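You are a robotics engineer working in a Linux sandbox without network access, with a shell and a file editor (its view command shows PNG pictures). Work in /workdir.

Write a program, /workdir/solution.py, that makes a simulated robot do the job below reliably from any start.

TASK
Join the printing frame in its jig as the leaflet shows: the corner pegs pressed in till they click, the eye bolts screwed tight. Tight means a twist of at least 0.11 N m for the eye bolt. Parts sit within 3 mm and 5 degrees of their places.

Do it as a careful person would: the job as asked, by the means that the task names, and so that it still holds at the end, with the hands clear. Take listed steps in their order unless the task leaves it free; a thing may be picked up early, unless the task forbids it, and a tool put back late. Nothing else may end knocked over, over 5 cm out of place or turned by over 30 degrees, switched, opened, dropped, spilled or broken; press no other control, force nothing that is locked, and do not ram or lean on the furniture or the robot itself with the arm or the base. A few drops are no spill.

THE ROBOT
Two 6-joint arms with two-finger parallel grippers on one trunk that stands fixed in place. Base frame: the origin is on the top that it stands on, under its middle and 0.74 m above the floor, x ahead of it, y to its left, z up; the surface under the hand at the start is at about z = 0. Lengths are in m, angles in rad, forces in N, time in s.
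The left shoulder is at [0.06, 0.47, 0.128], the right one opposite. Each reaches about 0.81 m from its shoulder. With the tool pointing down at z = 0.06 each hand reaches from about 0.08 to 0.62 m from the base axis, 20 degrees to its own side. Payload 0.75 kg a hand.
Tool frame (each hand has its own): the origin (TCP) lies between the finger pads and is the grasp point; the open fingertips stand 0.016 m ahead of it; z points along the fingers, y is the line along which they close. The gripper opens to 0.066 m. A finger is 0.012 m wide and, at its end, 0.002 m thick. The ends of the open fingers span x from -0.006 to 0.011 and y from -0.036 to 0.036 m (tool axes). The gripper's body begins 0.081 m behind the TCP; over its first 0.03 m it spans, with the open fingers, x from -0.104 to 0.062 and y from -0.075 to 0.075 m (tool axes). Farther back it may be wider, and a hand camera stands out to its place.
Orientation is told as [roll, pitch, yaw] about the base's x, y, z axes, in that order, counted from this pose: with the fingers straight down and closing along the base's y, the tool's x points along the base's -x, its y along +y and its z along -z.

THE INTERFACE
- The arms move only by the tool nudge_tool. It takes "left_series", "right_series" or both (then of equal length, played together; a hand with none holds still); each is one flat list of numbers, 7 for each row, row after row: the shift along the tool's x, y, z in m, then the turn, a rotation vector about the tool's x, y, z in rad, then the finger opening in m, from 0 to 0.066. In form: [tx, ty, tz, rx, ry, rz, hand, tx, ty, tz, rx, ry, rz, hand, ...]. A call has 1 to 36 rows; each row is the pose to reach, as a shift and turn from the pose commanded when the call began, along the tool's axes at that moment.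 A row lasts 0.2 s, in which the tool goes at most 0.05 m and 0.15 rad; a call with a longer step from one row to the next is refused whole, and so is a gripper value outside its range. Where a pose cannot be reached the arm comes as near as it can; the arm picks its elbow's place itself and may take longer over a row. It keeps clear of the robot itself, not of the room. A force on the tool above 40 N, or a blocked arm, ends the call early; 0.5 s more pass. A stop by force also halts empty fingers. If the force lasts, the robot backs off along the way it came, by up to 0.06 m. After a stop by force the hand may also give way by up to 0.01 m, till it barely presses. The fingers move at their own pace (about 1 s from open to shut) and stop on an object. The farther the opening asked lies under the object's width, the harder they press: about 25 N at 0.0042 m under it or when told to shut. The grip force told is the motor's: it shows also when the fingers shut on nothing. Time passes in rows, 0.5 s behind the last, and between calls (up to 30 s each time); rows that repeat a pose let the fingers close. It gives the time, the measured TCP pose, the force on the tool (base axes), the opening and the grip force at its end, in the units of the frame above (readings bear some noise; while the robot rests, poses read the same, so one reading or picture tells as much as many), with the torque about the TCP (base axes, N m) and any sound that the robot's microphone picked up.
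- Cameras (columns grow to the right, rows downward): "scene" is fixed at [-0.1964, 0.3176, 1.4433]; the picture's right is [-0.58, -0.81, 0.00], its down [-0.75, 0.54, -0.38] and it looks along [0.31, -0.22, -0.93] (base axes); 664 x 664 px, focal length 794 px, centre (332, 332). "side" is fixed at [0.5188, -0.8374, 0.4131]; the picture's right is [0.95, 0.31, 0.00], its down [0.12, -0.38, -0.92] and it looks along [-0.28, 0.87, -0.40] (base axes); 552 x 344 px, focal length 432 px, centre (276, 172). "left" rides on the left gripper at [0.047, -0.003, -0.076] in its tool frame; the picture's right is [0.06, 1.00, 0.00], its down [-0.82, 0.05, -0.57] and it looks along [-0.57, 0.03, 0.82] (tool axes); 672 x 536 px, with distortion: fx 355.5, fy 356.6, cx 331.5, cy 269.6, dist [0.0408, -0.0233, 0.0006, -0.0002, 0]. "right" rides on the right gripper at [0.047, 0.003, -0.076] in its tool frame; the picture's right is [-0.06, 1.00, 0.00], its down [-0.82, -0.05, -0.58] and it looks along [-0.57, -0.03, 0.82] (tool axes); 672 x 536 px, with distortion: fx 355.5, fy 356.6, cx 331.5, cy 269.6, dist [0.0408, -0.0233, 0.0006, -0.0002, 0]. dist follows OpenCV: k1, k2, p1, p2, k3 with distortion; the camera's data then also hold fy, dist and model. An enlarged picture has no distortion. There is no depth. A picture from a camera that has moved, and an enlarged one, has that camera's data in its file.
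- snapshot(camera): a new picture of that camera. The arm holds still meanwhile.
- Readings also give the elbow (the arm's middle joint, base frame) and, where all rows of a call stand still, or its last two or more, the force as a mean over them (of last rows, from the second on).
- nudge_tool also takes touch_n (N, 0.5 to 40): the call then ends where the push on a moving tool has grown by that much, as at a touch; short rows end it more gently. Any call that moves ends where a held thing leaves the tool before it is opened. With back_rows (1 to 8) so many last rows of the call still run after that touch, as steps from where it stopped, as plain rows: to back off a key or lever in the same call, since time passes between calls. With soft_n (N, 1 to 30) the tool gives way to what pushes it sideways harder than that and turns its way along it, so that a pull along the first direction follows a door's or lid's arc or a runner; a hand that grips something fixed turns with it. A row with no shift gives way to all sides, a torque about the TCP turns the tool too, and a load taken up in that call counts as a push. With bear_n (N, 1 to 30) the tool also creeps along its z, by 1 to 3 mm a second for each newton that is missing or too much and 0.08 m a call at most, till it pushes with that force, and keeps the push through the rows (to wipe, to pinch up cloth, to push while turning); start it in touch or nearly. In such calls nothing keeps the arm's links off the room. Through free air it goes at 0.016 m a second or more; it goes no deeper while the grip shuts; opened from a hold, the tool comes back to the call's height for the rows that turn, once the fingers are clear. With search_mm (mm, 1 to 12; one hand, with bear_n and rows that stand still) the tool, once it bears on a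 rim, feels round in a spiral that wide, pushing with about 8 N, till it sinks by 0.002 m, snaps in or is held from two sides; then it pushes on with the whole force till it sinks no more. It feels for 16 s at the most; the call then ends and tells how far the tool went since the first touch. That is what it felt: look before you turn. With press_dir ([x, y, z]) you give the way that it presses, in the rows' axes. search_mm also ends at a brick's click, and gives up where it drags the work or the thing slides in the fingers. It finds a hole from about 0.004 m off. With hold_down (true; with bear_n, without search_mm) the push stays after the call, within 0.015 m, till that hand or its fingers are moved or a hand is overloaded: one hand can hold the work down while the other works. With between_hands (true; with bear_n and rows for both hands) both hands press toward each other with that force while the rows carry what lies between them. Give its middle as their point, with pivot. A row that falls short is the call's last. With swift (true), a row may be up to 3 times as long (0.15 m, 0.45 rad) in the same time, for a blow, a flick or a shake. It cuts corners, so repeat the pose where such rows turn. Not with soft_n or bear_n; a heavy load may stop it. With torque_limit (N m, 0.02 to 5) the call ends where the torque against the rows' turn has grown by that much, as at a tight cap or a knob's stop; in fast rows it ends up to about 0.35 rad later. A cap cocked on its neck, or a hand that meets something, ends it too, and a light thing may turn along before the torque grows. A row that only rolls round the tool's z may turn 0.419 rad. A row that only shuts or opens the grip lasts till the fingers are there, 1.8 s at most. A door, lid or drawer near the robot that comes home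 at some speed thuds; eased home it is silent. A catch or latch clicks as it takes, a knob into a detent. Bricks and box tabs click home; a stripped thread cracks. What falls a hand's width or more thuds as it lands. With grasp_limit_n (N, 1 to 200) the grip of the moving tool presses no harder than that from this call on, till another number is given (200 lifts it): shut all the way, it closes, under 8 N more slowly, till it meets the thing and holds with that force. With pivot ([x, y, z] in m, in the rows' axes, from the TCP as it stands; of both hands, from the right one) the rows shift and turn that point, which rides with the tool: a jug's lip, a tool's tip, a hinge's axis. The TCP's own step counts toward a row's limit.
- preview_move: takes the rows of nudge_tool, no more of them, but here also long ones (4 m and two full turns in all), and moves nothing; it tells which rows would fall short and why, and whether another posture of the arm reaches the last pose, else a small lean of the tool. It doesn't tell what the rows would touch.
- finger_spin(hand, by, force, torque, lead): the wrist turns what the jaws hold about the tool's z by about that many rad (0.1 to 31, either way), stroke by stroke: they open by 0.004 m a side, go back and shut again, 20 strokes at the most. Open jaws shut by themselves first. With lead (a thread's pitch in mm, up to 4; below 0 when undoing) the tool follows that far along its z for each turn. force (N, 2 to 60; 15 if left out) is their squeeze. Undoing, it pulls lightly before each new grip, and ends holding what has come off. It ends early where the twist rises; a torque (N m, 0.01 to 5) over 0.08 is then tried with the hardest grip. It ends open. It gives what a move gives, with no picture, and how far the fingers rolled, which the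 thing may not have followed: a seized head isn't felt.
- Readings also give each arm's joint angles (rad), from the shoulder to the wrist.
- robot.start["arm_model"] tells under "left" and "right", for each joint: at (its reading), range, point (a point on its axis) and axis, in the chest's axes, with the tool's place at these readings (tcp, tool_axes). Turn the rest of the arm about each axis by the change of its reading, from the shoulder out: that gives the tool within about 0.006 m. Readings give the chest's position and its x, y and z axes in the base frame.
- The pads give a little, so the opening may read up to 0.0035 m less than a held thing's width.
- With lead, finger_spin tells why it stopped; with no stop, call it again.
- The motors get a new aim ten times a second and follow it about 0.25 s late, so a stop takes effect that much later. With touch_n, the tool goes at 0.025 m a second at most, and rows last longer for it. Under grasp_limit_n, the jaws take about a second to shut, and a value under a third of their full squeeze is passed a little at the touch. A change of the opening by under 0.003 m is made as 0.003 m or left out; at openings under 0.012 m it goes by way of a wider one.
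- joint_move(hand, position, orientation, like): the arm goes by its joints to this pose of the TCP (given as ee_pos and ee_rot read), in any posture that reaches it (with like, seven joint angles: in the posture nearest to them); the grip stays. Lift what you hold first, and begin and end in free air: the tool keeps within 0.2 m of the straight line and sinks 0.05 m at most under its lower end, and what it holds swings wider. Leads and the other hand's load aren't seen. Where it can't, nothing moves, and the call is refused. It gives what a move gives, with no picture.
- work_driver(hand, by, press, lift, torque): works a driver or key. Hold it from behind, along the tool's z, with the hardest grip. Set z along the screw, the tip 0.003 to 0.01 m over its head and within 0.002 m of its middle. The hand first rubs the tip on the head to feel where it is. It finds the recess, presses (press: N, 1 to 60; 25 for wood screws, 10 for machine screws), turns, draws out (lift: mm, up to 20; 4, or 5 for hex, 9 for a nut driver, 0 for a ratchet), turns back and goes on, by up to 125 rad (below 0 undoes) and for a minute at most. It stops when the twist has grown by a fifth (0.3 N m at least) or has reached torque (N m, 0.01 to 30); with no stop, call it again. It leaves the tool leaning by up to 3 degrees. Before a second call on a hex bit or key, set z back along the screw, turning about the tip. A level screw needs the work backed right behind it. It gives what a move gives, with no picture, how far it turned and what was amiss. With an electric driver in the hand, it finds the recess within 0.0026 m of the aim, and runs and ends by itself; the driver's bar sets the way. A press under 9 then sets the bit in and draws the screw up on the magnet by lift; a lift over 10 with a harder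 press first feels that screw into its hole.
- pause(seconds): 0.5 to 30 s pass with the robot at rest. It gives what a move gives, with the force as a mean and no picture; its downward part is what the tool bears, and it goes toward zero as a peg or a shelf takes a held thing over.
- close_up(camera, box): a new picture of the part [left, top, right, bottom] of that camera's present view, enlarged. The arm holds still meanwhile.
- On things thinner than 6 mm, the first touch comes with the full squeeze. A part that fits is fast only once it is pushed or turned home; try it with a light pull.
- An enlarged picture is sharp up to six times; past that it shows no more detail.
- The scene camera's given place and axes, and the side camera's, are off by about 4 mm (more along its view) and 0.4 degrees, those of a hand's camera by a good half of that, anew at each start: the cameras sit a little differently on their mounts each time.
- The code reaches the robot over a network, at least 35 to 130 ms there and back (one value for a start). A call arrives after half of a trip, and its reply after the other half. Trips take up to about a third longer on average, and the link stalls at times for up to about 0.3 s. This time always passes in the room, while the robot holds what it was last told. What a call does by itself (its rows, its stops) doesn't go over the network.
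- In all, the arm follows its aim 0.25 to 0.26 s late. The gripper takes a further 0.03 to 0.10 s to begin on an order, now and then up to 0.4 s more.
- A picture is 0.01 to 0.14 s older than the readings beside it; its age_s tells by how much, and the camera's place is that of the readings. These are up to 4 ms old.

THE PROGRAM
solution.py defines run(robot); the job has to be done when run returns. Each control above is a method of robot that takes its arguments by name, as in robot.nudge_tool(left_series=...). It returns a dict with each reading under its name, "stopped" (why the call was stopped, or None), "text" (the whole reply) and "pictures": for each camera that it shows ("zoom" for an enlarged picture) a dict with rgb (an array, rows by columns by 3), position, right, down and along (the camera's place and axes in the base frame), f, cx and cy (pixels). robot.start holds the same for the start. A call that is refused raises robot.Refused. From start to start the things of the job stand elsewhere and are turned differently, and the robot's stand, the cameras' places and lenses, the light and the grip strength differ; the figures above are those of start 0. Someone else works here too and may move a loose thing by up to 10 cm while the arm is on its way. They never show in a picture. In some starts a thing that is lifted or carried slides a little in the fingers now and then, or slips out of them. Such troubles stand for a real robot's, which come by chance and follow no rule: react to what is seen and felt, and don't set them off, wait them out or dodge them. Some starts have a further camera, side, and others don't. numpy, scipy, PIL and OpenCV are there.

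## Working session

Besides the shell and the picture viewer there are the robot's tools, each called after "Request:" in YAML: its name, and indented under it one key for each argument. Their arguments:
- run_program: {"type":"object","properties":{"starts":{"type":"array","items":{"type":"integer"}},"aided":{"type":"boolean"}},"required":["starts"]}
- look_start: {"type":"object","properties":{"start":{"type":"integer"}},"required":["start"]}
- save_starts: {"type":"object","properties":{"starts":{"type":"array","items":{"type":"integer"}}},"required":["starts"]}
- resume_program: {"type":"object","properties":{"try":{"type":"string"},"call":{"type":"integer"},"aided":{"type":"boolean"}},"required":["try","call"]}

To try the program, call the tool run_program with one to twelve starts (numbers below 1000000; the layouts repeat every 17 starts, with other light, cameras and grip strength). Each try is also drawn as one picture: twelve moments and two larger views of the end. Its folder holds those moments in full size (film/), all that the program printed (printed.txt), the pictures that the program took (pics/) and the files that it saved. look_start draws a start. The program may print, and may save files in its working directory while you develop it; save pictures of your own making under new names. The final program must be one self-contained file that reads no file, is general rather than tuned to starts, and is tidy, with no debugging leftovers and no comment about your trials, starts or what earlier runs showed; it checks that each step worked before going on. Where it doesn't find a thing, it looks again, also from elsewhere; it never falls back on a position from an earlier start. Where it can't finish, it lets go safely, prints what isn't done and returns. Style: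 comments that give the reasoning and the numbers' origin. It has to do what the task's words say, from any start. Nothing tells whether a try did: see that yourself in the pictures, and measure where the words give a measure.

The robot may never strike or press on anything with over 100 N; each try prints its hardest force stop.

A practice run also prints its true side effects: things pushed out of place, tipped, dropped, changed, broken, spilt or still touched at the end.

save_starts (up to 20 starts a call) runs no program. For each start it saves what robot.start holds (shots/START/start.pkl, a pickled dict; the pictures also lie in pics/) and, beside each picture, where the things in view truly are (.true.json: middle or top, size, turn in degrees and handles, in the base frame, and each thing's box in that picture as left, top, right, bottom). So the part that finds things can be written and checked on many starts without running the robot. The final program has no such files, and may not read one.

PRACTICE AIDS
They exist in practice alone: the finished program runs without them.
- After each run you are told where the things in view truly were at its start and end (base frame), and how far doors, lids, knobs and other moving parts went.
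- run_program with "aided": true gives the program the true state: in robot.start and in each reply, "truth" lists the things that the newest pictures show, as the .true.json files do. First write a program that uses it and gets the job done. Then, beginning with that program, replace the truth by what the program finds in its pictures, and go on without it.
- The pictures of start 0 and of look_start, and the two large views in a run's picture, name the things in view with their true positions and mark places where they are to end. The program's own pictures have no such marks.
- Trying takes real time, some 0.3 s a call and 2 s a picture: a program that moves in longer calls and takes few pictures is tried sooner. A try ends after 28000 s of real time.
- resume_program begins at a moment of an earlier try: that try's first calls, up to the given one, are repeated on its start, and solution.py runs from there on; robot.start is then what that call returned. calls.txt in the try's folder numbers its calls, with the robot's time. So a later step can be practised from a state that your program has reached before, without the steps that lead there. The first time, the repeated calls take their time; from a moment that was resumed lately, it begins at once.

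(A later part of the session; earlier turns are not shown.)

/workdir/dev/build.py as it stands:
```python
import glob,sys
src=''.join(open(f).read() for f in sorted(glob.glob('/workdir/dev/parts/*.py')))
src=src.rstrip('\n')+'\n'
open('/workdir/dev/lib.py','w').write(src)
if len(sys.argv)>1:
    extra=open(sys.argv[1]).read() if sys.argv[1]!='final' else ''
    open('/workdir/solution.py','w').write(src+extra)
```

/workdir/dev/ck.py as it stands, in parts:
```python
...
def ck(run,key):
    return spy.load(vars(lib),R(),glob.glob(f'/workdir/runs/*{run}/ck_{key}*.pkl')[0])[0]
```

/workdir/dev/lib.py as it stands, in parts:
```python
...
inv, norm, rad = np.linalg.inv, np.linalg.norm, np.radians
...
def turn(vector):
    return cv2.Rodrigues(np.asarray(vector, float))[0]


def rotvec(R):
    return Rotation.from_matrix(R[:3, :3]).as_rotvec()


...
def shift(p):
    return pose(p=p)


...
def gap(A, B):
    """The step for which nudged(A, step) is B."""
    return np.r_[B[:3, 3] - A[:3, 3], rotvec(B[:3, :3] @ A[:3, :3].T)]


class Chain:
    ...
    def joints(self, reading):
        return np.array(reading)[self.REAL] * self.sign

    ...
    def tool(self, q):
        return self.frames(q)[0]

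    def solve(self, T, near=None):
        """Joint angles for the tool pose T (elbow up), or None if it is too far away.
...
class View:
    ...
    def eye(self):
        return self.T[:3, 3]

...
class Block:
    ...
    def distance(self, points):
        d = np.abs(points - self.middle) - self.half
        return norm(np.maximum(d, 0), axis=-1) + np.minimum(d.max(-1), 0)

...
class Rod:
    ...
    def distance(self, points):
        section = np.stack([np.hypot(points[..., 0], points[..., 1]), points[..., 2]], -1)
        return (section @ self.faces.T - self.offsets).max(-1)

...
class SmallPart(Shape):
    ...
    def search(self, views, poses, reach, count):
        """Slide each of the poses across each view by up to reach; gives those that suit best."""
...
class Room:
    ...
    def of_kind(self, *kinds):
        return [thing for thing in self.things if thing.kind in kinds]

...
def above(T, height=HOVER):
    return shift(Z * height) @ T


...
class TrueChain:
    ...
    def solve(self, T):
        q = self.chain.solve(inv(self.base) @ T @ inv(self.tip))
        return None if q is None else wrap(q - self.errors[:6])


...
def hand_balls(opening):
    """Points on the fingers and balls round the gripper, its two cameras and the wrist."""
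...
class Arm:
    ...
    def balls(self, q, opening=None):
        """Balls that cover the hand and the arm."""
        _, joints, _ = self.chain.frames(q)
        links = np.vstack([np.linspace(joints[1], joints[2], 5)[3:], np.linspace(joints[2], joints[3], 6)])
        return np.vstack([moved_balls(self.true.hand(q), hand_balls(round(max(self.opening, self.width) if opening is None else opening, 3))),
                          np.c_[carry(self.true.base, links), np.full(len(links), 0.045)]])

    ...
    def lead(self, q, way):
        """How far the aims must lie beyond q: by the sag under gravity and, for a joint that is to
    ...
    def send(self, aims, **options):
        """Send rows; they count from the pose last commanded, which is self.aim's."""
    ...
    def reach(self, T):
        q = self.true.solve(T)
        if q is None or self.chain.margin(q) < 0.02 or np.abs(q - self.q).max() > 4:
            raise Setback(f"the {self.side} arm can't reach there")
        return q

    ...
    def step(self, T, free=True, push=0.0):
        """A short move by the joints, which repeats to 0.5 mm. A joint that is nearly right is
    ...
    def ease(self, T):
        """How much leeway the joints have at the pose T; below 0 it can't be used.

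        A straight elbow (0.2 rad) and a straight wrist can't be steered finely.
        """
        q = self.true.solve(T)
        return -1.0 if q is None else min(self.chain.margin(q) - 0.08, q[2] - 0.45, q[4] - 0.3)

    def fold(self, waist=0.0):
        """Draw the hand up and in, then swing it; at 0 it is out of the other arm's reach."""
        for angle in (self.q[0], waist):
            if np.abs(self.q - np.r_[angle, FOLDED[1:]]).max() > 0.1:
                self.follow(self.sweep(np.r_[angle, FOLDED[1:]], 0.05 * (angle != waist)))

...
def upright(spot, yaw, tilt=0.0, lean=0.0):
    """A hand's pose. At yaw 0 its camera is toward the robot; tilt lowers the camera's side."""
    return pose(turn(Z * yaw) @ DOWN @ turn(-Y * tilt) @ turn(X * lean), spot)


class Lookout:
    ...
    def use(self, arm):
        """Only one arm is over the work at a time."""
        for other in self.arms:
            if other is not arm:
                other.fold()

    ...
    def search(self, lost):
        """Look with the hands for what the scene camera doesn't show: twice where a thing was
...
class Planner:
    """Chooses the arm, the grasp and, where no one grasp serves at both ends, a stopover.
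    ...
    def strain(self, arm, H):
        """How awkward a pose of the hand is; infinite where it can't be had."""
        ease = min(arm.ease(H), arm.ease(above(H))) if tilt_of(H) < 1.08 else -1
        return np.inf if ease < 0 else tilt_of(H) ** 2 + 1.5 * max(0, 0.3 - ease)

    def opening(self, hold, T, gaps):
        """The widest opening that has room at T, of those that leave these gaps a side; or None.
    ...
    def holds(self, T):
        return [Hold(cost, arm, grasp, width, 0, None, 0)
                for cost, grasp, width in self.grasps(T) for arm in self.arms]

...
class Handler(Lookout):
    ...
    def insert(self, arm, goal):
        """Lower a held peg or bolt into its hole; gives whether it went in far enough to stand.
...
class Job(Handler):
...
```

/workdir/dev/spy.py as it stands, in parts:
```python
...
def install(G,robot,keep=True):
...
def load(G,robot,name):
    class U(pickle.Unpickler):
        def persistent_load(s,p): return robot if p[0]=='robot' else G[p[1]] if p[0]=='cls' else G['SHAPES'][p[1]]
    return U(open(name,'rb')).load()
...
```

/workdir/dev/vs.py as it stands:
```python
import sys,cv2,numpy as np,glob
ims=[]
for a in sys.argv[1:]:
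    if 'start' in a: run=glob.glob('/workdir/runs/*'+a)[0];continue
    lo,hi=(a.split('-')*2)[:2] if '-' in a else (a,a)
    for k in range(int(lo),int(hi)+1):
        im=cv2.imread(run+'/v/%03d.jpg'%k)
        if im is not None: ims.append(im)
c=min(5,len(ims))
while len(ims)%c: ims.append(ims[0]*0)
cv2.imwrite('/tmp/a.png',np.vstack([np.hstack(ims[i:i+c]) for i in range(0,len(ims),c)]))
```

```bash
cd /workdir/dev; cp -r parts ../data/parts_v3; ./sb 035_start4 1 8; echo; ./sb 035_start4 2 22 4
```

```text
 #205 step r z64.1 [0. 0.1 -1.4 2.2 0. 0.] F [-0.8 -0.2 -1.1] M3 w39.9 *
 examine short bar [0.8 0.6 -0. -0. -0. -0.2] merit 1.67/1.67 nv 1 n 2 v 17
 #207 LAY_BAR right short bar
 #207 TAKE short bar [453.8 -359.1 12.] cpu 57
 #207 travel right [453.8 -359.1 54.] tilt 0.00
 #210 step r z54.0 [-0.1 1. -0.8 -2.4 1.2 1.4] F [2.7 0.3 -0.1] M-2 w43.9 
#212 SETBACK a short bar isn't where it was @ take < fetch < lay_bar

 confirm [-0.9 -0.2 -3.7 17.1 -15.5 -0.] z17.0 merit 1.21 v 36
 #427 grip 0.0 -> 0.0 25.5 moved [-0.2 0.2 -0.7 0.1 0.6 -0.9]
 #428 step l z68.0 [0.1 -0. 0.9 -3.6 -2.5 0.2] F [-0.7 -0.9 0.6] M-1 w0.0 
 #429 step l z66.0 [0.2 -0.4 0.3 -0.7 -0.5 -0.7] F [0.6 1.2 0.5] M1 w0.0 *
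 #430 step l z63.0 [0.3 -0.5 0.4 -2.7 -0.6 -0.5] F [-0.4 -0.5 1.9] M-2 w0.0 *
 #431 step l z60.0 [0.4 -0.5 0.3 -2.7 -0.6 -0.4] F [0.3 -0.8 1.6] M-3 w0.0 *
 #432 step l z57.0 [0.3 -0.3 -0.2 -0.6 -0.6 -0.2] F [-0.2 -0.6 1.3] M-2 w0.0 *
 #433 step l z54.0 [0.3 -0.4 0.6 -2.6 -0.7 -0.] F [0. 1.4 4.5] M-2 w0.0 *
 #434 step l z51.0 [1. -1.4 3.3 -7.6 -2.8 2.] F [1. -0.7 12.2] M-3 w0.0 *
 lower left 6.3
 #435 push12 l z54.3 [0.8 0.1 -0.5 -0.6 -0.7 2.] F [0.9 -1.2 17.2] M3 w0.0 *
 #436 push17 l z53.9 [0.9 1.3 -1. 2.4 1.4 4.1] F [1.1 -1.5 19.7] M-2 w0.0 *
 TEXT#437 heard: snap
 #437 push21 l z52.9 [0.9 1.6 -4.5 6.4 3.4 4.3] F [2.2 -3.4 24.4] M2 w0.0 *
 #438 step l z56.4 [0. -0.1 -0.9 1.4 1.4 0.9] F [1.1 -0.3 -0.6] M1 w0.0 *
 #439 step l z93.0 [0.3 -0.5 1.9 -0.8 -0.2 -0.4] F [0.5 0.6 -0.5] M-3 w0.0 
 #439 SET_SMALL far right peg
 #439 TAKE peg [222.7 -479.8 7.7] cpu 80
 #441 travel right [222.7 -479.8 50.7] tilt 0.00
 #443 step r z50.7 [1.2 -0. 1.2 -2.2 -7.4 1.1] F [2.1 -0.5 0.3] M6 w49.1 
 examine peg [-0.3 -0.4 -0.6 -32.1 61.3 -18.8] merit 1.13/1.13 nv 3 n 4 v 37
#445 SETBACK the right arm refuses a move: it found no way there; nothing moved @ call < step < take < fetch < set_small
 #446 PUT_ASIDE 
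 #447 step r z51.5 [0.2 -0.9 -0.2 -1.2 -1.6 0.8] F [-0.8 -0.4 0.] M0 w49.1 *
 #448 step r z66.3 [0.6 0.2 0.8 -1.3 -1.9 -4.4] F [0.2 -0.1 -2.] M-2 w49.1 *
```

```bash
cd /workdir/dev; for k in 3 4 5 6 7 8 9; do ./sb 035_start4 $k 3 0 110 | grep -v examine; done; cat > t_tmp.py <<'E'
import numpy as np,re
np.set_printoptions(suppress=True,precision=2,linewidth=200)
d=np.loadtxt('/workdir/runs/035_start4/joints.txt')
L=[l for l in open('/workdir/runs/035_start4/log.txt') if re.search(r'#\d+ (step|push|SETBACK)',l)]
k=-1
for l in L:
    if 'SETBACK' in l: print(d[k,26:32])
    else: k+=1
import glob
for f in glob.glob('/workdir/runs/03[345]*/joints.txt'):
    d=np.loadtxt(f);i=d[:,28].argmax();print(f[14:26],d[i,26:32])
import pickle
s=pickle.load(open(glob.glob('/workdir/shots/*/start.pkl')[0],'rb'));print(np.array(s['arm_model']['right']['range']).T)
E
./py t_tmp.py
```

```text
 #474 step r z50.6 [0.2 -0.2 0.3 -0.7 1. -2.8] F [2. -0.6 0.5] M0 w49.0 
#476 SETBACK the right arm refuses a move: it found no way there; nothing moved @ call < step < take < fetch <
 #501 step r z50.7 [-0.3 -0.2 -1.5 0.4 4.7 -6.8] F [0.4 -0.4 0.] M-1 w49.0 
#503 SETBACK the right arm refuses a move: it found no way there; nothing moved @ call < step < take < fetch <
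 #528 step r z49.7 [-0.2 0.1 0.5 -1.5 -2. -0.7] F [0. -0.3 1.5] M1 w49.0 
#530 SETBACK the right arm refuses a move: it found no way there; nothing moved @ call < step < take < fetch <
 #560 step r z50.4 [-0.1 -0.4 0.9 0.4 -1.3 -0.8] F [0.7 0.7 0.1] M1 w49.0 
#562 SETBACK the right arm refuses a move: it found no way there; nothing moved @ call < step < take < fetch <
 #587 step r z50.7 [-0. -0. -0.2 1.8 -4.8 -0.3] F [0. -0.5 2.1] M1 w49.0 
#589 SETBACK the right arm refuses a move: it found no way there; nothing moved @ call < step < take < fetch <
 #618 step r z50.5 [0.4 -0.6 1.3 0.6 -7.2 4.] F [1.8 -0.1 0.7] M0 w49.0 
#620 SETBACK the right arm refuses a move: it found no way there; nothing moved @ call < step < take < fetch <
 #645 step r z50.6 [0. 0.4 -0.1 0.1 2.8 -0.3] F [2.7 -0.1 1.1] M-3 w49.0 
#647 SETBACK the right arm refuses a move: it found no way there; nothing moved @ call < step < take < fetch <
[ 0.31  0.29  1.72 -0.09  1.17  1.83]
[-0.   -0.5   2.61 -0.08  1.07  1.02]
[ 0.03 -0.5   2.6  -0.08  1.09 -2.09]
[ 0.03 -0.49  2.61 -0.08  1.08 -2.08]
[-0.   -0.5   2.61 -0.08  1.07  1.02]
[ 0.02 -0.5   2.61 -0.08  1.09 -2.09]
[-0.01 -0.5   2.61 -0.08  1.07  1.01]
[ 0.02 -0.51  2.61 -0.08  1.09 -2.09]
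[-0.01 -0.49  2.6  -0.08  1.08  1.02]
033_start1/j [-0.83 -0.09  2.47  0.34  0.66  1.96]
033_start4/j [-1.75  0.03  2.01  0.46  1.36  0.91]
034_start2/j [-1.78  0.04  2.01  0.44  1.36  0.95]
035_start5/j [ 0.97 -0.35  2.68 -0.05  0.81  1.21]
035_start11/ [-0.15 -0.29  2.66  0.02  0.77  0.58]
035_start12/ [ 0.67 -0.14  2.74  1.06  0.73  0.85]
035_start10/ [-1.07 -0.25  2.59 -0.01  0.77 -1.03]
035_start6/j [ 1.61 -0.13  2.75 -1.08  0.75 -0.82]
035_start2/j [-0.44 -0.33  2.84  0.95  0.57 -1.89]
035_start4/j [-0.01 -0.49  2.61 -0.08  1.07  1.01]
035_start15/ [ 0.91 -0.31  2.65 -0.04  0.8   1.22]
035_start14/ [ 1.02 -0.25  2.61 -0.08  0.76 -0.22]
033_start11/ [-0.13 -0.3   2.68  0.02  0.77  0.57]
035_start1/j [-0.06 -0.12  2.49  0.    0.79 -1.27]
034_start0/j [-0.86 -0.05  2.46  0.44  0.82  1.18]
033_start13/ [ 1.44 -0.04  2.63 -1.1   0.69 -0.9 ]
033_start2/j [-1.78  0.04  2.01  0.44  1.36  0.95]
033_start3/j [ 1.4  -0.28  2.62 -0.07  0.76  1.61]
034_start3/j [ 1.4  -0.29  2.61 -0.07  0.77  1.61]
033_start0/j [-0.61 -0.08  2.44  0.01  0.81  1.74]
034_start1/j [-0.84 -0.09  2.46  0.34  0.67  1.96]
033_start10/ [-1.08 -0.24  2.59 -0.    0.77 -1.04]
[[-3.05 -1.82  0.    0.03 -3.05 -1.83 -3.05]
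 [ 3.05  1.22  0.    3.11  3.05  2.2   3.05]]
```

```bash
cd /workdir/dev; grep CHECKP ../runs/035_start4/log.txt | head -4; cat > x_self.py <<'E'

def run(robot):
    import sys,traceback,glob,time,pickle;sys.path.insert(0,'/workdir/dev');import spy
    st=spy.install(globals(),robot)
    f=min(glob.glob('/workdir/runs/*/ck_*.pkl'),key=lambda f:abs(float(f.split('ck_')[1][:-4])-spy.key(robot.start)))
    job,todo=spy.load(globals(),robot,f)
    arm=job.arms[1];H=arm.hand
    def prev(T):
        s=inv(arm.chain.tool(arm.aim))@arm.chain.tool(arm.true.solve(T))
        return robot.preview_move(right_series=[float(x) for x in [*s[:3,3],*rotvec(s),arm.opening]])['text']
    for d in (.01,.02,.03,.044): spy.log('PREV',d,prev(above(H,-d))[:300])
    for d in (.005,.01,.015,.02,.025,.03):
        try: arm.step(above(H,-d))
        except Setback as e: pass
    spy.log('NUDGE')
    for d in (.02,.03,.04):
        q=arm.reach(above(H,-d));r=arm.send([q+arm.lead(q,0)]);spy.log(d,gap(above(H,-d),arm.hand)*1e3,r['text'][-200:])
    for d in (.038,.03,.02,0):
        try: arm.step(above(H,-d))
        except Setback as e: pass
    q=arm.reach(H);arm.send([q+arm.lead(q,0)]*2)
    for t in job.room.fixed:
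        b=arm.balls(arm.reach(above(H,-.02)));spy.log(t.kind,((t.distance(b[:,:3])-b[:,3])[-16:])*1e3)
E
./py build.py x_self.py
```

```text
CHECKPOINT ck_3.4583.pkl [213]
CHECKPOINT ck_4.6528.pkl [303]
CHECKPOINT ck_6.5405.pkl [446]
CHECKPOINT ck_7.1382.pkl [477]
```

Request:
resume_program:
  try: "035_start4"
  call: 447
  aided: true

```text
start 4: the program ran to its end; ended at 666 s after 18 calls; force stops 0; side effects: none; picture: runs/036_start4/film.png
truly, at the start (base frame, m): pale long bar middle [0.187, 0.095, 0.012], turned -172.0 degrees; dark long bar middle [0.52, 0.189, 0.012], turned -6.0 degrees; short bar middle [0.173, -0.294, 0.012], turned -142.0 degrees; short bar middle [0.449, -0.357, 0.012], turned 1.0 degrees; corner peg middle [0.392, -0.327, 0.008], turned 67.0 degrees; corner peg middle [0.218, -0.477, 0.008], turned 169.0 degrees; corner peg middle [0.27, -0.571, 0.008], turned -106.0 degrees; corner peg middle [0.311, -0.323, 0.008], turned -45.0 degrees; eye bolt middle [0.433, 0.277, 0.007], turned -131.0 degrees; eye bolt middle [0.428, 0.061, 0.011], turned 0.0 degrees; peg holder middle [0.331, -0.504, 0.015], turned -92.0 degrees; eye bolt holder middle [0.335, 0.27, 0.012], turned -90.0 degrees; frame leaflet middle [0.611, -0.183, 0.133], turned -90.0 degrees
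truly, at the end (base frame, m): pale long bar middle [0.259, -0.101, 0.024], turned -90.0 degrees; dark long bar middle [0.409, -0.101, 0.024], turned -90.0 degrees; short bar middle [0.334, 0.004, 0.024], turned -90.0 degrees; short bar middle [0.335, -0.206, 0.024], turned 90.0 degrees; corner peg middle [0.409, 0.004, 0.031], turned -167.0 degrees; corner peg middle [0.218, -0.477, 0.008], turned 169.0 degrees; corner peg middle [0.27, -0.571, 0.008], turned -106.0 degrees; corner peg middle [0.259, 0.004, 0.031], turned -50.0 degrees; eye bolt middle [0.433, 0.277, 0.007], turned -131.0 degrees; eye bolt middle [0.409, 0.089, 0.007], turned 123.0 degrees; peg holder middle [0.331, -0.504, 0.015], turned -92.0 degrees; eye bolt holder middle [0.335, 0.27, 0.012], turned -90.0 degrees
```

```bash
cd /workdir; sed -n '444,449p' runs/035_start4/calls.txt | cut -c1-100; cut -c1-330 runs/036*/log.txt
```

```text
444 653.5 s snapshot
445 654.3 s close_up
446 655.7 s pause
447 656.6 s joint_move
448 657.5 s joint_move
449 658.4 s joint_move
PREV 0.01 every row is in reach
PREV 0.02 every row is in reach
PREV 0.03 right hand would fall short: row 1 (row 1: the arm would meet the robot's body; short by 0.008 m and 0.0 rad; no clear posture reaches the last pose from here; it does with the tool turned by [-0.14, 0.209, -0.017] rad about the base axes)
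PREV 0.044 right hand would fall short: row 1 (row 1: the arm would meet the robot's body; short by 0.021 m and 0.017 rad; no clear posture reaches the last pose from here; it does with the tool turned by [-0.14, 0.209, -0.017] rad about the base axes)
      #1 step r z46.5 [ 0.2 -0.2 -0.2 -1.   1.7 -4.7] F [0.9 1.2 2. ] M-1 w49.1 
      #2 step r z41.5 [-0.3 -0.2 -0.1 -0.3  2.6 -4.1] F [ 0.3 -0.5  1.3] M2 w49.1 
      #3 step r z36.5 [-0.   0.  -0.1 -1.5  4.7  0.4] F [0.6 0.2 1.1] M-2 w49.1 
#3 SETBACK the right arm refuses a move: it found no way there; nothing moved @ call < step < run < <module> < _run_code < _run_module_as_main
#3 SETBACK the right arm refuses a move: it found no way there; nothing moved @ call < step < run < <module> < _run_code < _run_module_as_main
#3 SETBACK the right arm refuses a move: it found no way there; nothing moved @ call < step < run < <module> < _run_code < _run_module_as_main
NUDGE
0.02 [ 2.3 -0.5  2.5 -2.7 -8.6  2.3] t_elbow: [-0.018, -0.4699, 0.424]
right joints allow a turn about the tool's z of: [0.698, -4.014]
chest position: [0.0, 0.0001, 0.1279]
chest axes: [[1.0, 0.0, 0.0], [0.0, 1.0, 0.0], [0.0, 0.0, 1.0]]
0.03 [  2.6  -0.4  10.7  -1.5 -13.4   1.7] body; short by 0.007 m and 0.0 rad)
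right joints allow a turn about the tool's z of: [0.0, -2.094]
chest position: [0.0, 0.0001, 0.1279]
chest axes: [[1.0, 0.0, 0.0], [0.0, 1.0, 0.0], [0.0, 0.0, 1.0]]
0.04 [  2.5  -0.3  20.4  -1.5 -13.4   1.6]  body; short by 0.01 m and 0.0 rad)
right joints allow a turn about the tool's z of: [0.0, -2.094]
chest position: [0.0, 0.0001, 0.1279]
chest axes: [[1.0, 0.0, 0.0], [0.0, 1.0, 0.0], [0.0, 0.0, 1.0]]
#6 SETBACK the right arm refuses a move: it found no way there; nothing moved @ call < step < run < <module> < _run_code < _run_module_as_main
#6 SETBACK the right arm refuses a move: it found no way there; nothing moved @ call < step < run < <module> < _run_code < _run_module_as_main
      #7 step r z31.5 [ 0.4 -0.3 -0.3  1.2 -3.7  5.7] F [-0.1 -0.2  0.1] M1 w49.1 
      #8 step r z51.5 [-0.  -0.1  0.7 -1.7 -4.3  5. ] F [-0.6  0.3 -2.2] M3 w49.1 
mast [449.8 445.  445.5 407.9 496.6 535.6 436.  443.9 382.3 384.8 384.8 391.4 400.7 412.6 426.9 443.4]
stand [832.1 812.3 795.4 778.  859.5 896.5 797.2 797.1 785.  786.6 786.6 783.7 783.3 785.3 789.7 796.6]
stand [  4.7  47.6  93.8  36.7  78.8 107.8  32.2  41.5 146.1 220.3 220.3 184.5 148.8 113.   77.3  41.5]
leaflet [349.6 300.9 254.4 321.2 300.4 299.  309.1 340.6 580.2 638.1 638.1 578.4 518.8 459.3 399.9 340.7]
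clutter [435.7 403.7 375.8 449.9 362.7 330.2 389.  389.4 594.2 611.7 611.7 566.3 521.3 476.8 432.9 389.8]
```

```bash
cd /workdir/dev; cat ck.py; cat > x_self.py <<'E'

def run(robot):
    import pickle
    job=Job(robot);rng=np.random.default_rng(int(abs(robot.start['left_ee_pos'][0])*1e4));out=[]
    for arm in job.arms:
        job.use(arm);arm.fold()
        n=0
        while n<450:
            k=rng.choice(3,p=(.15,.7,.15) if arm.side=='left' else (.15,.15,.7));t=job.room.fixed[k]
            spot=t.T[:3,3]+turn(Z*rng.uniform(-1.9,1.9))@(rng.uniform(.08,.3),0,rng.uniform(.004,.07))
            H=upright(spot,rng.uniform(-np.pi,np.pi),rng.uniform(-.8,.6))
            if spot[0]<0 or arm.ease(H)<0: continue
            q=arm.true.solve(H);b=arm.balls(q,.04);c=(t.distance(b[:,:3])-b[:,3]).min()
            if not -.035<c<.035: continue
            s=inv(arm.chain.tool(arm.aim))@arm.chain.tool(q)
            try: txt=robot.preview_move(**{arm.side+'_series':[float(x) for x in [*s[:3,3],*rotvec(s),.04]]})['text']
            except robot.Refused as e: txt='REF '+str(e)
            out.append((arm.side,k,H,q,b,c,txt));n+=1
    pickle.dump(out,open('self.pkl','wb'))
E
./py build.py x_self.py
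```

```text
import lib,spy,glob,sys,time,pickle
from lib import *
np.set_printoptions(suppress=True,precision=2,linewidth=170)
class R: Refused=KeyError
def ck(run,key):
    return spy.load(vars(lib),R(),glob.glob(f'/workdir/runs/*{run}/ck_{key}*.pkl')[0])[0]
```

Request:
run_program:
  starts: [4,7]
  aided: true

```text
start 4: the program ran to its end; ended at 131 s after 905 calls; force stops 0; side effects: none; picture: runs/037_start4/film.png
truly, at the start (base frame, m): pale long bar middle [0.187, 0.095, 0.012], turned -172.0 degrees; dark long bar middle [0.52, 0.189, 0.012], turned -6.0 degrees; short bar middle [0.173, -0.294, 0.012], turned -142.0 degrees; short bar middle [0.449, -0.357, 0.012], turned 1.0 degrees; corner peg middle [0.392, -0.327, 0.008], turned 67.0 degrees; corner peg middle [0.218, -0.477, 0.008], turned 169.0 degrees; corner peg middle [0.27, -0.571, 0.008], turned -106.0 degrees; corner peg middle [0.311, -0.323, 0.008], turned -45.0 degrees; eye bolt middle [0.433, 0.277, 0.007], turned -131.0 degrees; eye bolt middle [0.428, 0.061, 0.011], turned 0.0 degrees; peg holder middle [0.331, -0.504, 0.015], turned -92.0 degrees; eye bolt holder middle [0.335, 0.27, 0.012], turned -90.0 degrees; frame leaflet middle [0.611, -0.183, 0.133], turned -90.0 degrees
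truly, at the end (base frame, m): pale long bar middle [0.187, 0.095, 0.012], turned -172.0 degrees; dark long bar middle [0.52, 0.189, 0.012], turned -6.0 degrees; short bar middle [0.173, -0.294, 0.012], turned -142.0 degrees; short bar middle [0.449, -0.357, 0.012], turned 1.0 degrees; corner peg middle [0.392, -0.327, 0.008], turned 67.0 degrees; corner peg middle [0.218, -0.477, 0.008], turned 169.0 degrees; corner peg middle [0.27, -0.571, 0.008], turned -106.0 degrees; corner peg middle [0.311, -0.323, 0.008], turned -45.0 degrees; eye bolt middle [0.433, 0.277, 0.007], turned -131.0 degrees; eye bolt middle [0.428, 0.061, 0.011], turned 0.0 degrees; peg holder middle [0.331, -0.504, 0.015], turned -92.0 degrees; eye bolt holder middle [0.335, 0.27, 0.012], turned -90.0 degrees; frame leaflet middle [0.611, -0.183, 0.133], turned -90.0 degrees; lid middle [0.67, -0.71, 0.081], turned -80.0 degrees

start 7: the program ran to its end; ended at 77 s after 906 calls; force stops 0; side effects: none; picture: runs/037_start7/film.png
truly, at the start (base frame, m): pale long bar middle [0.225, 0.202, 0.012], turned 171.0 degrees; dark long bar middle [0.226, 0.29, 0.012], turned 170.0 degrees; short bar middle [0.134, -0.146, 0.012], turned 82.0 degrees; short bar middle [0.232, -0.254, 0.012], turned -65.0 degrees; corner peg middle [0.481, -0.197, 0.008], turned -38.0 degrees; corner peg middle [0.396, -0.324, 0.008], turned -56.0 degrees; corner peg middle [0.355, -0.452, 0.008], turned 134.0 degrees; corner peg middle [0.444, -0.312, 0.008], turned -167.0 degrees; eye bolt middle [0.411, 0.03, 0.019], turned 16.0 degrees; eye bolt middle [0.44, 0.434, 0.007], turned -57.0 degrees; frame leaflet middle [0.585, 0.102, 0.133], turned -84.0 degrees; peg holder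 middle [0.335, -0.37, 0.015], turned -90.0 degrees; eye bolt holder middle [0.335, 0.37, 0.012], turned -90.0 degrees
truly, at the end (base frame, m): pale long bar middle [0.225, 0.202, 0.012], turned 171.0 degrees; dark long bar middle [0.226, 0.29, 0.012], turned 170.0 degrees; short bar middle [0.134, -0.146, 0.012], turned 82.0 degrees; short bar middle [0.232, -0.254, 0.012], turned -65.0 degrees; corner peg middle [0.481, -0.197, 0.008], turned -38.0 degrees; corner peg middle [0.396, -0.324, 0.008], turned -56.0 degrees; corner peg middle [0.355, -0.452, 0.008], turned 134.0 degrees; corner peg middle [0.444, -0.312, 0.008], turned -167.0 degrees; eye bolt middle [0.411, 0.03, 0.019], turned 16.0 degrees; eye bolt middle [0.44, 0.434, 0.007], turned -57.0 degrees; peg holder middle [0.335, -0.37, 0.015], turned -90.0 degrees; eye bolt holder middle [0.335, 0.37, 0.012], turned -90.0 degrees; lid middle [0.67, -0.61, 0.081], turned -80.0 degrees; empty brown ink tub middle [0.67, -0.61, 0.041], turned -80.0 degrees
```

```bash
cd /workdir/dev; cat > t_tmp.py <<'E'
from lib import *
import pickle,glob,re,collections
D=sum([pickle.load(open(f,'rb')) for f in glob.glob('/workdir/runs/037*/self.pkl')],[])
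print(collections.Counter(re.sub(r'[-\d.]+','#',d[6])[:150].replace('left','X').replace('right','X').split('; it does')[0] for d in D).most_common(8))
def bad(d): return 'meet' in d[6]
for name,sel in (('mast',lambda d:d[1]==0),('own',lambda d:d[1]==(1 if d[0]=='left' else 2)),('other',lambda d:d[1]==(2 if d[0]=='left' else 1))):
    S=[d for d in D if sel(d)];print(name,len(S))
    for lo in np.arange(-.035,.035,.005):
        s=[bad(d) for d in S if lo<=d[5]<lo+.005];print('%d:%d/%d'%(round(lo*1e3),sum(s),len(s)),end=' ')
    print()
E
./py t_tmp.py
```

```text
[('every row is in reach', 705), ("X hand would fall short: row # (row #: the arm would meet the robot's body; short by # m and # rad; no clear posture reaches the last pose from her", 415), ("X hand would fall short: row # (row #: the arm would meet the robot's body; short by # m and # rad; no clear posture reaches the last pose from he", 410), ('X hand would fall short: row # (row #: joint # at its end (# is at the shoulder); short by # m and # rad; another posture of the arm reaches the la', 72), ('X hand would fall short: row # (row #: joint # at its end (# is at the shoulder); short by # m and # rad; another posture of the arm reaches the l', 72), ("X hand would fall short: row # (row #: the arm would meet the robot's body; short by # m and # rad; another posture of the arm reaches the last pos", 40), ("X hand would fall short: row # (row #: the arm would meet the robot's body; short by # m and # rad; another posture of the arm reaches the last po", 35), ('X hand would fall short: row # (row #: joint # at its end (# is at the shoulder); short by # m and # rad; no clear posture reaches the last pose f', 27)]
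mast 182
-35:3/5 -30:4/9 -25:3/9 -20:1/10 -15:1/8 -10:0/8 -5:2/22 0:1/17 5:0/18 10:0/15 15:0/17 20:0/18 25:0/11 30:0/15 35:0/0 
own 1618
-35:108/121 -30:108/116 -25:97/107 -20:96/113 -15:94/118 -10:85/115 -5:69/111 0:75/127 5:46/106 10:39/118 15:28/119 20:27/117 25:6/121 30:7/109 35:0/0 
other 0
-35:0/0 -30:0/0 -25:0/0 -20:0/0 -15:0/0 -10:0/0 -5:0/0 0:0/0 5:0/0 10:0/0 15:0/0 20:0/0 25:0/0 30:0/0 35:0/0 
```

```bash
cd /workdir/dev; cat > t_tmp.py <<'E'
from lib import *
import pickle,glob,re,collections
from scipy.optimize import minimize
np.set_printoptions(suppress=True,precision=0,linewidth=200)
D=sum([pickle.load(open(f,'rb')) for f in glob.glob('/workdir/runs/037*/self.pkl')],[])
S=[d for d in D if d[1] and ('every' in d[6] or ('meet' in d[6] and 'no clear' in d[6]))]
bad=np.array(['meet' in d[6] for d in S]);print(len(S),bad.sum())
H=np.array([shift(-np.array([.06,.47 if d[1]==1 else -.47,0]))@d[2] for d in S])
fing=hand_balls(.04)[:-8][::2]
def box(P,lo,hi):
    d=np.abs(P-(np.add(lo,hi))/2)-np.subtract(hi,lo)/2;return norm(np.maximum(d,0),axis=-1)+np.minimum(d.max(-1),0)
def cyl(P,r,h):
    d=np.stack([np.hypot(P[...,0],P[...,1])-r,P[...,2]-h],-1);return d.max(-1)
def clear(x,fam,hand):
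    B=np.vstack([fing,hand_balls(.04)[-8:]])
    if hand:
        e=x[-8:]
        B[[-8,-6],3]+=e[0];B[-7,3]+=e[1];B[-5,3]+=e[2];B[-3,3]+=e[3];B[-2:,3]+=e[4];B[[-8,-6],2]+=e[5];B[[-8,-6],0]+=e[6];B[-3,2]+=e[7]
    P=np.einsum('nij,kj->nki',H[:,:3,:3],B[:,:3])+H[:,None,:3,3]
    if fam=='box': d=box(P,(-.2,-x[1],-1),(x[0],x[1],x[2]))
    if fam=='cyl': d=cyl(P,x[0],x[2])
    if fam=='box+cyl': d=np.minimum(cyl(P,x[3],x[4]),box(P,(-.2,-x[1],-1),(x[0],x[1],x[2])))
    return (d-B[:,3]).min(1)
for fam,x0 in(('box',[.1,.1,.1]),('cyl',[.1,.1,.1]),('box+cyl',[.11,.11,.085,.07,.16])):
  for hand in(0,1):
    x=np.r_[x0,np.zeros(8*hand)]
    f=lambda x:np.logaddexp(0,clear(x,fam,hand)*np.where(bad,1,-1)/.002).mean()
    r=minimize(f,x,method='Powell',options=dict(xtol=1e-3,ftol=1e-3,direc=np.eye(len(x))*.01));c=clear(r.x,fam,hand)
    print(fam,hand,'%.3f'%r.fun,r.x*1e3,'bad top',np.sort(c[bad])[-12::2]*1e3,'good low',np.percentile(c[~bad],(0,2,5,10))*1e3)
E
./py t_tmp.py
```

```text
1404 817
box 0 1.029 [ 82.  90. 135.] bad top [21. 22. 24. 25. 28. 32.] good low [-42. -25. -16.  -9.]
box 1 0.842 [ 91.  97. 112.  -2.  30. -55. -14. -45. -11.  17. -16.] bad top [18. 19. 22. 24. 28. 33.] good low [-39. -22. -15.  -7.]
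cyl 0 0.918 [103. 100. 128.] bad top [21. 22. 23. 24. 26. 29.] good low [-43. -22. -15.  -8.]
cyl 1 0.531 [116. 100. 112. -11.  19. -52. -75. -75.  -9.  12.   0.] bad top [14. 16. 16. 16. 19. 20.] good low [-30. -14. -10.  -3.]
box+cyl 0 0.700 [ 88. 110.  96.  83. 144.] bad top [20. 22. 24. 27. 30. 35.] good low [-31. -17. -11.  -7.]
box+cyl 1 0.264 [   96.    64.    67.   113.   100.   -23. -1761.  -877.   -65.    18.    71.     3.   123.] bad top [ 7.  8.  8.  9. 11. 12.] good low [-13.  -8.  -4.  -1.]
```

```bash
cd /workdir/dev; cat > t_tmp.py <<'E'
from ck import *
job=ck('035_start4','6.5405');room=job.room
t=min(room.of_kind('peg'),key=lambda t:norm(t.middle-(.22,-.48,0)));P=Planner(room,job.arms,t)
for h in P.holds(t.T):
    H=t.T@h.grasp
    if h.arm.side=='right':
        q=h.arm.true.solve(H);s=P.strain(h.arm,H)
        if s<9 and h.cost in(0,1.5): 
            b=h.arm.balls(q,h.width+.008)
            print(h.width,h.cost,H[:3,2],'cam',H[:2,0],'%.2f'%s,P.opening(h,t.T,(.007,.004,.002)),[(o.kind,round((o.distance(b[:,:3])-b[:,3]).min()*1e3)) for o in room.fixed+room.things if o is not t and (o.distance(b[:,:3])-b[:,3]).min()<.02], room.low)
E
./py t_tmp.py | cut -c1-150
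```

```text
0.018 0 [-0. -0. -1.] cam [-0.88 -0.47] 0.00 None [('peg holder', -6)] [-0.19 -0.69]
0.018 0 [ 0.26  0.14 -0.96] cam [-0.84 -0.45] 0.25 None [('stand', 4), ('peg holder', -6)] [-0.19 -0.69]
0.018 0 [-0.26 -0.14 -0.96] cam [-0.84 -0.45] 0.09 None [('peg holder', -8)] [-0.19 -0.69]
0.018 0 [ 0.46  0.25 -0.85] cam [-0.75 -0.4 ] 0.65 None [('stand', -21), ('peg holder', -7)] [-0.19 -0.69]
0.018 0 [-0.38 -0.2  -0.9 ] cam [-0.79 -0.42] 0.20 None [('peg holder', -9)] [-0.19 -0.69]
0.018 0 [-0.46 -0.25 -0.85] cam [-0.75 -0.4 ] 0.30 None [('peg holder', -8)] [-0.19 -0.69]
0.018 0 [-0.53 -0.28 -0.8 ] cam [-0.7  -0.37] 0.42 None [('peg holder', -8)] [-0.19 -0.69]
0.018 0 [ 0. -0. -1.] cam [0.88 0.47] 0.00 None [('stand', -12), ('peg holder', -6)] [-0.19 -0.69]
0.018 0 [-0.26 -0.14 -0.96] cam [0.84 0.45] 0.37 None [('stand', 16), ('peg holder', -8)] [-0.19 -0.69]
0.018 0 [ 0.26  0.14 -0.96] cam [0.84 0.45] 0.28 None [('stand', -27), ('peg holder', -6)] [-0.19 -0.69]
0.018 0 [-0.46 -0.25 -0.85] cam [0.75 0.4 ] 0.70 None [('peg holder', -8)] [-0.19 -0.69]
0.018 0 [ 0.38  0.2  -0.9 ] cam [0.79 0.42] 0.51 None [('stand', -29), ('peg holder', -7)] [-0.19 -0.69]
0.018 0 [ 0.46  0.25 -0.85] cam [0.75 0.4 ] 0.68 None [('stand', -30), ('peg holder', -7)] [-0.19 -0.69]
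0.018 0 [ 0.53  0.28 -0.8 ] cam [0.7  0.37] 0.86 None [('stand', -30), ('peg holder', -7)] [-0.19 -0.69]
0.035 1.5 [-0. -0. -1.] cam [ 0.47 -0.88] 0.00 None [('stand', 5), ('peg holder', 3)] [-0.19 -0.69]
0.035 1.5 [-0.14  0.26 -0.96] cam [ 0.45 -0.84] 0.09 None [('stand', 13), ('peg holder', -3)] [-0.19 -0.69]
0.035 1.5 [ 0.14 -0.26 -0.96] cam [ 0.45 -0.84] 0.16 None [('stand', -16), ('peg holder', 9)] [-0.19 -0.69]
0.035 1.5 [-0.25  0.46 -0.85] cam [ 0.4  -0.75] 0.38 None [('stand', 16), ('peg holder', -7), ('peg', 16)] [-0.19 -0.69]
0.035 1.5 [ 0.2  -0.38 -0.9 ] cam [ 0.42 -0.79] 0.30 None [('stand', -23), ('peg holder', 9)] [-0.19 -0.69]
0.035 1.5 [ 0.25 -0.46 -0.85] cam [ 0.4  -0.75] 0.41 None [('stand', -27), ('peg holder', 9)] [-0.19 -0.69]
0.035 1.5 [ 0.28 -0.53 -0.8 ] cam [ 0.37 -0.7 ] 0.52 None [('stand', -29), ('peg holder', 9)] [-0.19 -0.69]
0.035 1.5 [-0. -0. -1.] cam [-0.47  0.88] 0.00 None [('stand', 5), ('peg holder', 3)] [-0.19 -0.69]
0.035 1.5 [ 0.14 -0.26 -0.96] cam [-0.45  0.84] 0.16 None [('stand', -16), ('peg holder', 9)] [-0.19 -0.69]
0.035 1.5 [-0.14  0.26 -0.96] cam [-0.45  0.84] 0.09 None [('stand', 13), ('peg holder', -3)] [-0.19 -0.69]
0.035 1.5 [ 0.25 -0.46 -0.85] cam [-0.4   0.75] 0.42 None [('stand', -27), ('peg holder', 9)] [-0.19 -0.69]
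0.035 1.5 [-0.2   0.38 -0.9 ] cam [-0.42  0.79] 0.20 None [('stand', 15), ('peg holder', -6)] [-0.19 -0.69]
0.035 1.5 [-0.25  0.46 -0.85] cam [-0.4   0.75] 0.30 None [('stand', 16), ('peg holder', -7), ('peg', 17)] [-0.19 -0.69]
0.035 1.5 [-0.28  0.53 -0.8 ] cam [-0.37  0.7 ] 0.42 None [('stand', 16), ('peg holder', -8), ('peg', 10)] [-0.19 -0.69]
```

```bash
cd /workdir/dev; ./sb 035_start2 1 36 0 150 | sed -n '/in hand/,$p'; echo; ./sb 035_start10 1 36 0 150 | sed -n '/in hand/,$p'; grep -A1 SETBACK ../runs/035_start{2,10}/log.txt | grep confirm.*merit
```

```text
 in hand [0.5 -0.1 -0.7 6.1 15.2 -6.] merit 1.12 0.68 n 3 v 36
 hole [-0.3 0.]
 #433 INSERT 
 #434 step r z67.1 [0. 0.5 0.1 0.9 3.8 1.2] F [1. 0.2 1.1] M-6 w16.4 
 #435 step r z63.1 [0.2 0.1 0. -1.6 3.2 2.5] F [0.3 1. 0.1] M-2 w16.4 
 #436 step r z60.6 [-0.6 -0.2 -1. -4. 0.9 -3.6] F [0.3 0.5 0.3] M0 w16.4 *
 #437 step r z58.0 [-0.2 -0.2 1.2 0.8 -4.5 -6.9] F [-0.8 0.3 0.9] M-5 w16.4 *
 #438 step r z55.4 [0.4 -0.2 -0.9 -4. -2.4 -2.] F [1.4 0.8 1.2] M-7 w16.4 *
 #439 step r z52.8 [0.9 0.3 0.6 0.5 -1.3 -0.1] F [-0.1 0.8 -0.4] M-1 w16.4 *
 #440 step r z50.3 [0.7 -0.1 1.7 3.7 -8.2 -3.4] F [0.5 -0.3 4.8] M1 w16.4 *
 #441 step r z47.7 [0.5 -0. 1.6 -2.6 -10.4 -1.2] F [1.2 1. 5.3] M-2 w16.4 *
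 #442 step r z45.1 [0.7 0.1 2.7 -2. -5. 0.3] F [0.5 -1. 6.7] M-3 w16.4 *
 lower left 2.7
 bear [3.4 -1.2 -4. 10.7 14.1 28.9]
 #443 LET_GO 
 #444 grip 28.0 -> 28.4 0.0 moved [0. 0.2 -0. -0. 0. 0.]
 #445 step r z51.8 [0.3 0. -0.5 -4.6 -1.9 -0.8] F [-0.2 0.5 -1.3] M5 w28.4 *
 #446 step r z63.8 [-0.2 -0. -0.4 -4.5 -1.1 0.1] F [0. -0.2 -2.7] M4 w28.4 *
 #447 step r z88.8 [-0. -0.2 -0.4 -1.7 -3.7 -9.3] F [-0.3 1.1 -2.4] M3 w28.4 *
 #447 PRESS near right peg
 #447 travel right [204.9 -153.9 93.] tilt 0.00
 #449 step r z93.0 [0. -0.6 -0.4 -1. -2.6 -1.] F [1.6 1.2 -0.2] M-1 w28.4 
#451 SETBACK the near right peg doesn't stand in its hole @ confirm < confirm < press

 in hand [0.2 0.1 -1.3 1.1 45.7 -0.9] merit 1.05 0.67 n 3 v 36
 hole [-2.1 -0.9]
 #433 INSERT 
 #434 step r z66.6 [-0.7 -0.3 0.1 -2.2 -1. -3.7] F [-0.2 0.1 1.6] M-3 w16.5 
 #435 step r z62.6 [0.4 -0.4 -0.5 0.9 2.9 -1.7] F [-0.2 1.1 0.4] M-4 w16.5 
 #436 step r z59.3 [0.2 -0.7 0.7 -2.1 2.9 -2.9] F [0.1 -0.7 4.8] M-1 w16.5 *
 #437 step r z56.3 [-0.6 0.3 -0.9 -2.5 0.1 4.1] F [-0.9 -1.1 1.] M4 w16.5 *
 #438 step r z53.4 [-0.7 0.4 0.6 0.1 -0.3 0.2] F [0. -0.7 3.1] M1 w16.5 *
 #439 step r z50.5 [-0.7 0.2 2. 0.1 -0.4 0.] F [-2.3 -0.3 5.4] M-5 w16.5 *
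 #440 step r z47.6 [-0.6 0.2 2.5 0.1 -0.7 -0.2] F [-1.3 -0.7 5.3] M-4 w16.5 *
 lower left 5.4
 bear [2.8 -1.8 -6.2 19.8 4.3 42.8]
 #441 LET_GO 
 #442 grip 28.0 -> 28.3 0.0 moved [12.4 -7.2 0.4 -9.2 0.8 -37.1]
 #443 step r z52.3 [-0.2 0. -0.8 3.1 -1.3 0.] F [0.6 1.4 -1.6] M4 w28.3 *
 #444 step r z64.3 [-0.2 0.3 -0.7 3.3 0. 1.] F [0.1 0.6 -2.5] M3 w28.3 *
 #445 step r z89.3 [-0.2 0.3 -0.1 1.6 3.6 3.1] F [-0.9 0.6 -2.] M-3 w28.3 *
 #445 PRESS near right peg
 #445 travel right [209.2 -97.5 93.] tilt 0.00
 #447 step r z93.0 [-0.1 0.1 -0.1 0.3 0.3 2.2] F [0.1 2.7 -0.4] M-4 w28.3 
#449 SETBACK the near right peg doesn't stand in its hole @ confirm < confirm < press
../runs/035_start2/log.txt-  confirm [0. 0. 0. 0. 0. 0.] z19.8 merit 0.70 v 37
../runs/035_start10/log.txt-  confirm [0. 0. 0. 0. 0. 0.] z20.3 merit 0.62 v 37
```

```bash
cd /workdir/dev; ./py vs.py 035_start2 36-37 035_start10 36-38; for k in 2 10; do ./lg 035_start$k 130 | sed -n '/SETBACK/,$p' | grep -v "thing.*True\|holder\|ASIDE" | sed -n '3,14p'; done
```

```text
CHECKPOINT ck_6.7455.pkl [452]
 #454 RECOUNT 
 #472 SEARCH 
 thing bolt [391.7 195.7 7.6] 1.44 False (array([393., 196., 7.]), array([ 1.3, 0.3, -0.6]), -83.0, 100)
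 thing bolt [388.9 138.4 6.5] 1.20 False (array([390., 137., 7.]), array([ 1.1, -1.4, 0.5]), -33.0, 100)
 thing peg [ 204.9 -153.9 36.8] 1.12 False (array([ 211., -156., 37.]), array([ 6.1, -2.1, 0.2]), 135.0, 0)
 #472 SET_SMALL near right peg
 #472 PRESS near right peg
 confirm [ 0.3 0.1 2. 23.6 26.5 1.1] z21.8 merit 0.73 v 38
 #477 grip 0.0 -> 0.0 22.9 moved [ 0.1 -0. -0.6 -2. 0.5 -1. ]
 lower left 7.5
 #485 push12 r z55.5 [-0.6 -0.3 -0.4 -1. 0.6 -1.6] F [ 0.4 2.8 17.4] M1 w0.0 *
CHECKPOINT ck_6.3097.pkl [450]
 #452 RECOUNT 
 #470 SEARCH 
 thing bolt [414. 168.3 7.6] 1.25 False (array([413., 161., 7.]), array([-1. , -7.3, -0.6]), 97.0, 100)
 thing bolt [191.5 167.7 8.2] 0.92 False (array([191., 161., 7.]), array([-0.5, -6.7, -1.2]), 96.0, 100)
 thing peg [209.2 -97.5 37.3] 1.05 False (array([ 211., -106., 36.]), array([ 1.8, -8.5, -1.3]), 145.0, 1)
 #470 SET_SMALL near right peg
 #470 PRESS near right peg
 confirm [ 0.3 -0.7 -3. 45.3 9.5 -0.3] z17.3 merit 1.11 v 38
 #475 grip 0.0 -> 0.0 19.4 moved [ 0.7 -0.5 -0.9 -5.1 -3.2 0. ]
 lower left 5.9
 #483 push12 r z53.9 [ 0.4 -0.2 -2.7 -4.1 0.7 -2.8] F [ 2. 3.1 13.2] M-5 w0.0 *
```

View /tmp/a.png

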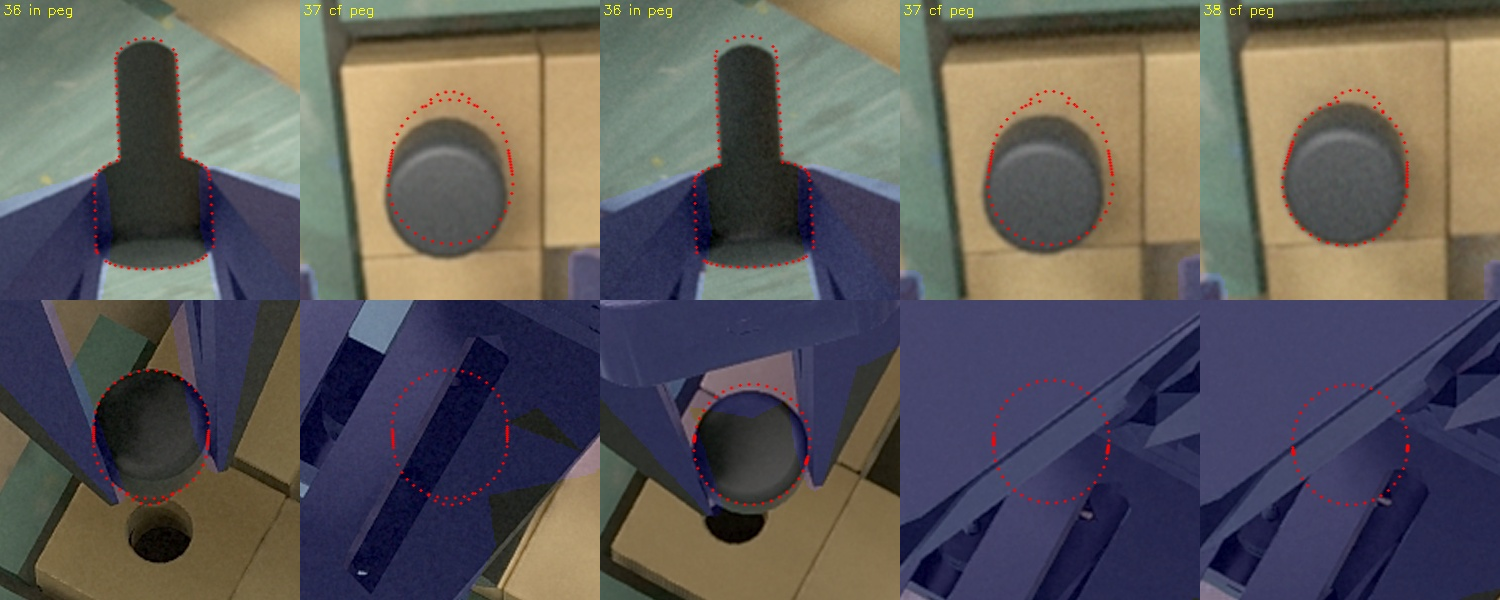

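```bash
cd /workdir/dev; ./sb 035_start5 1 16 0 130 | grep -v "step"; echo; ./sb 035_start12 1 9 0 130; echo; grep -h "travel" ../runs/035_start2/log.txt | awk '{gsub(/\[|\]/," "); if ($4>370) print}' | sed 's/  */ /g' | head -20; ./py - <<'E'
import pickle,glob
for f in sorted(glob.glob('/workdir/runs/035_start2/plan*.pkl')):
    print(f,[(t['centre'],t['yaw']) for t in pickle.load(open(f,'rb'))['truth'].values() if 'leaflet' in t['name']])
E
```

```text
 #539 travel left [490.6 181.9 46.9] tilt 0.00
 examine bolt [0.5 -0.7 2.6 -39.6 -4.8 -10.6] merit 0.95/0.65 nv 2 n 46 v 38
 lower left 0.5
 #553 grip 0.0 -> 7.9 32.9 moved [1.6 -1.5 4.3 -7.5 -11.2 -0.2]
 #554 grip 42.0 -> 42.0 0.0 moved [-1.1 0.5 0.2 1.9 4.6 0.1]
#554 SETBACK the fingers missed a bolt @ take < fetch < set_small

 #793 grip 38.0 -> 38.2 0.1 moved [-0.7 0.7 -2.2 4.5 2.8 1.8]
 #794 step l z61.8 [-0.2 0.9 -3.1 4. 3.9 3.] F [1. 0.3 -1.6] M-4 w38.2 *
 #795 step l z73.8 [-0. 0.1 -2.1 0.8 1.4 -0.2] F [0.4 -0.7 -2.4] M-4 w38.2 *
 #796 step l z98.8 [0.3 0.7 -1.7 -0.7 1.3 2.4] F [0.9 -0.2 -2.] M-5 w38.2 *
 #796 SCREW right eye bolt
 #796 travel left [364.8 2.7 86.] tilt 0.00
 #798 step l z86.0 [-0.6 -1.3 1.8 -8.7 -4. -6.5] F [-1.3 0.1 -0.2] M-1 w41.2 
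 confirm [0.7 -0.9 -0.5 -0.5 -2.9 -66.1] z28.3 merit 1.18 v 50
#800 SETBACK the left arm can't reach there @ reach < step < screw

 #70 travel left 399.9 143.3 66.2 tilt 0.00
 #311 travel right 450.9 -367.6 50.6 tilt 0.65
 #495 travel left 384.2 131. 46.8 tilt 0.00
 #512 travel left 400.2 -25. 93.3 tilt 1.02
 #704 travel left 383. 194.8 46.8 tilt 0.00
/workdir/runs/035_start2/plan1.pkl [([0.583, -0.116, 0.133], -87.0)]
/workdir/runs/035_start2/plan2.pkl [([0.589, -0.115, 0.133], -86.0)]
```

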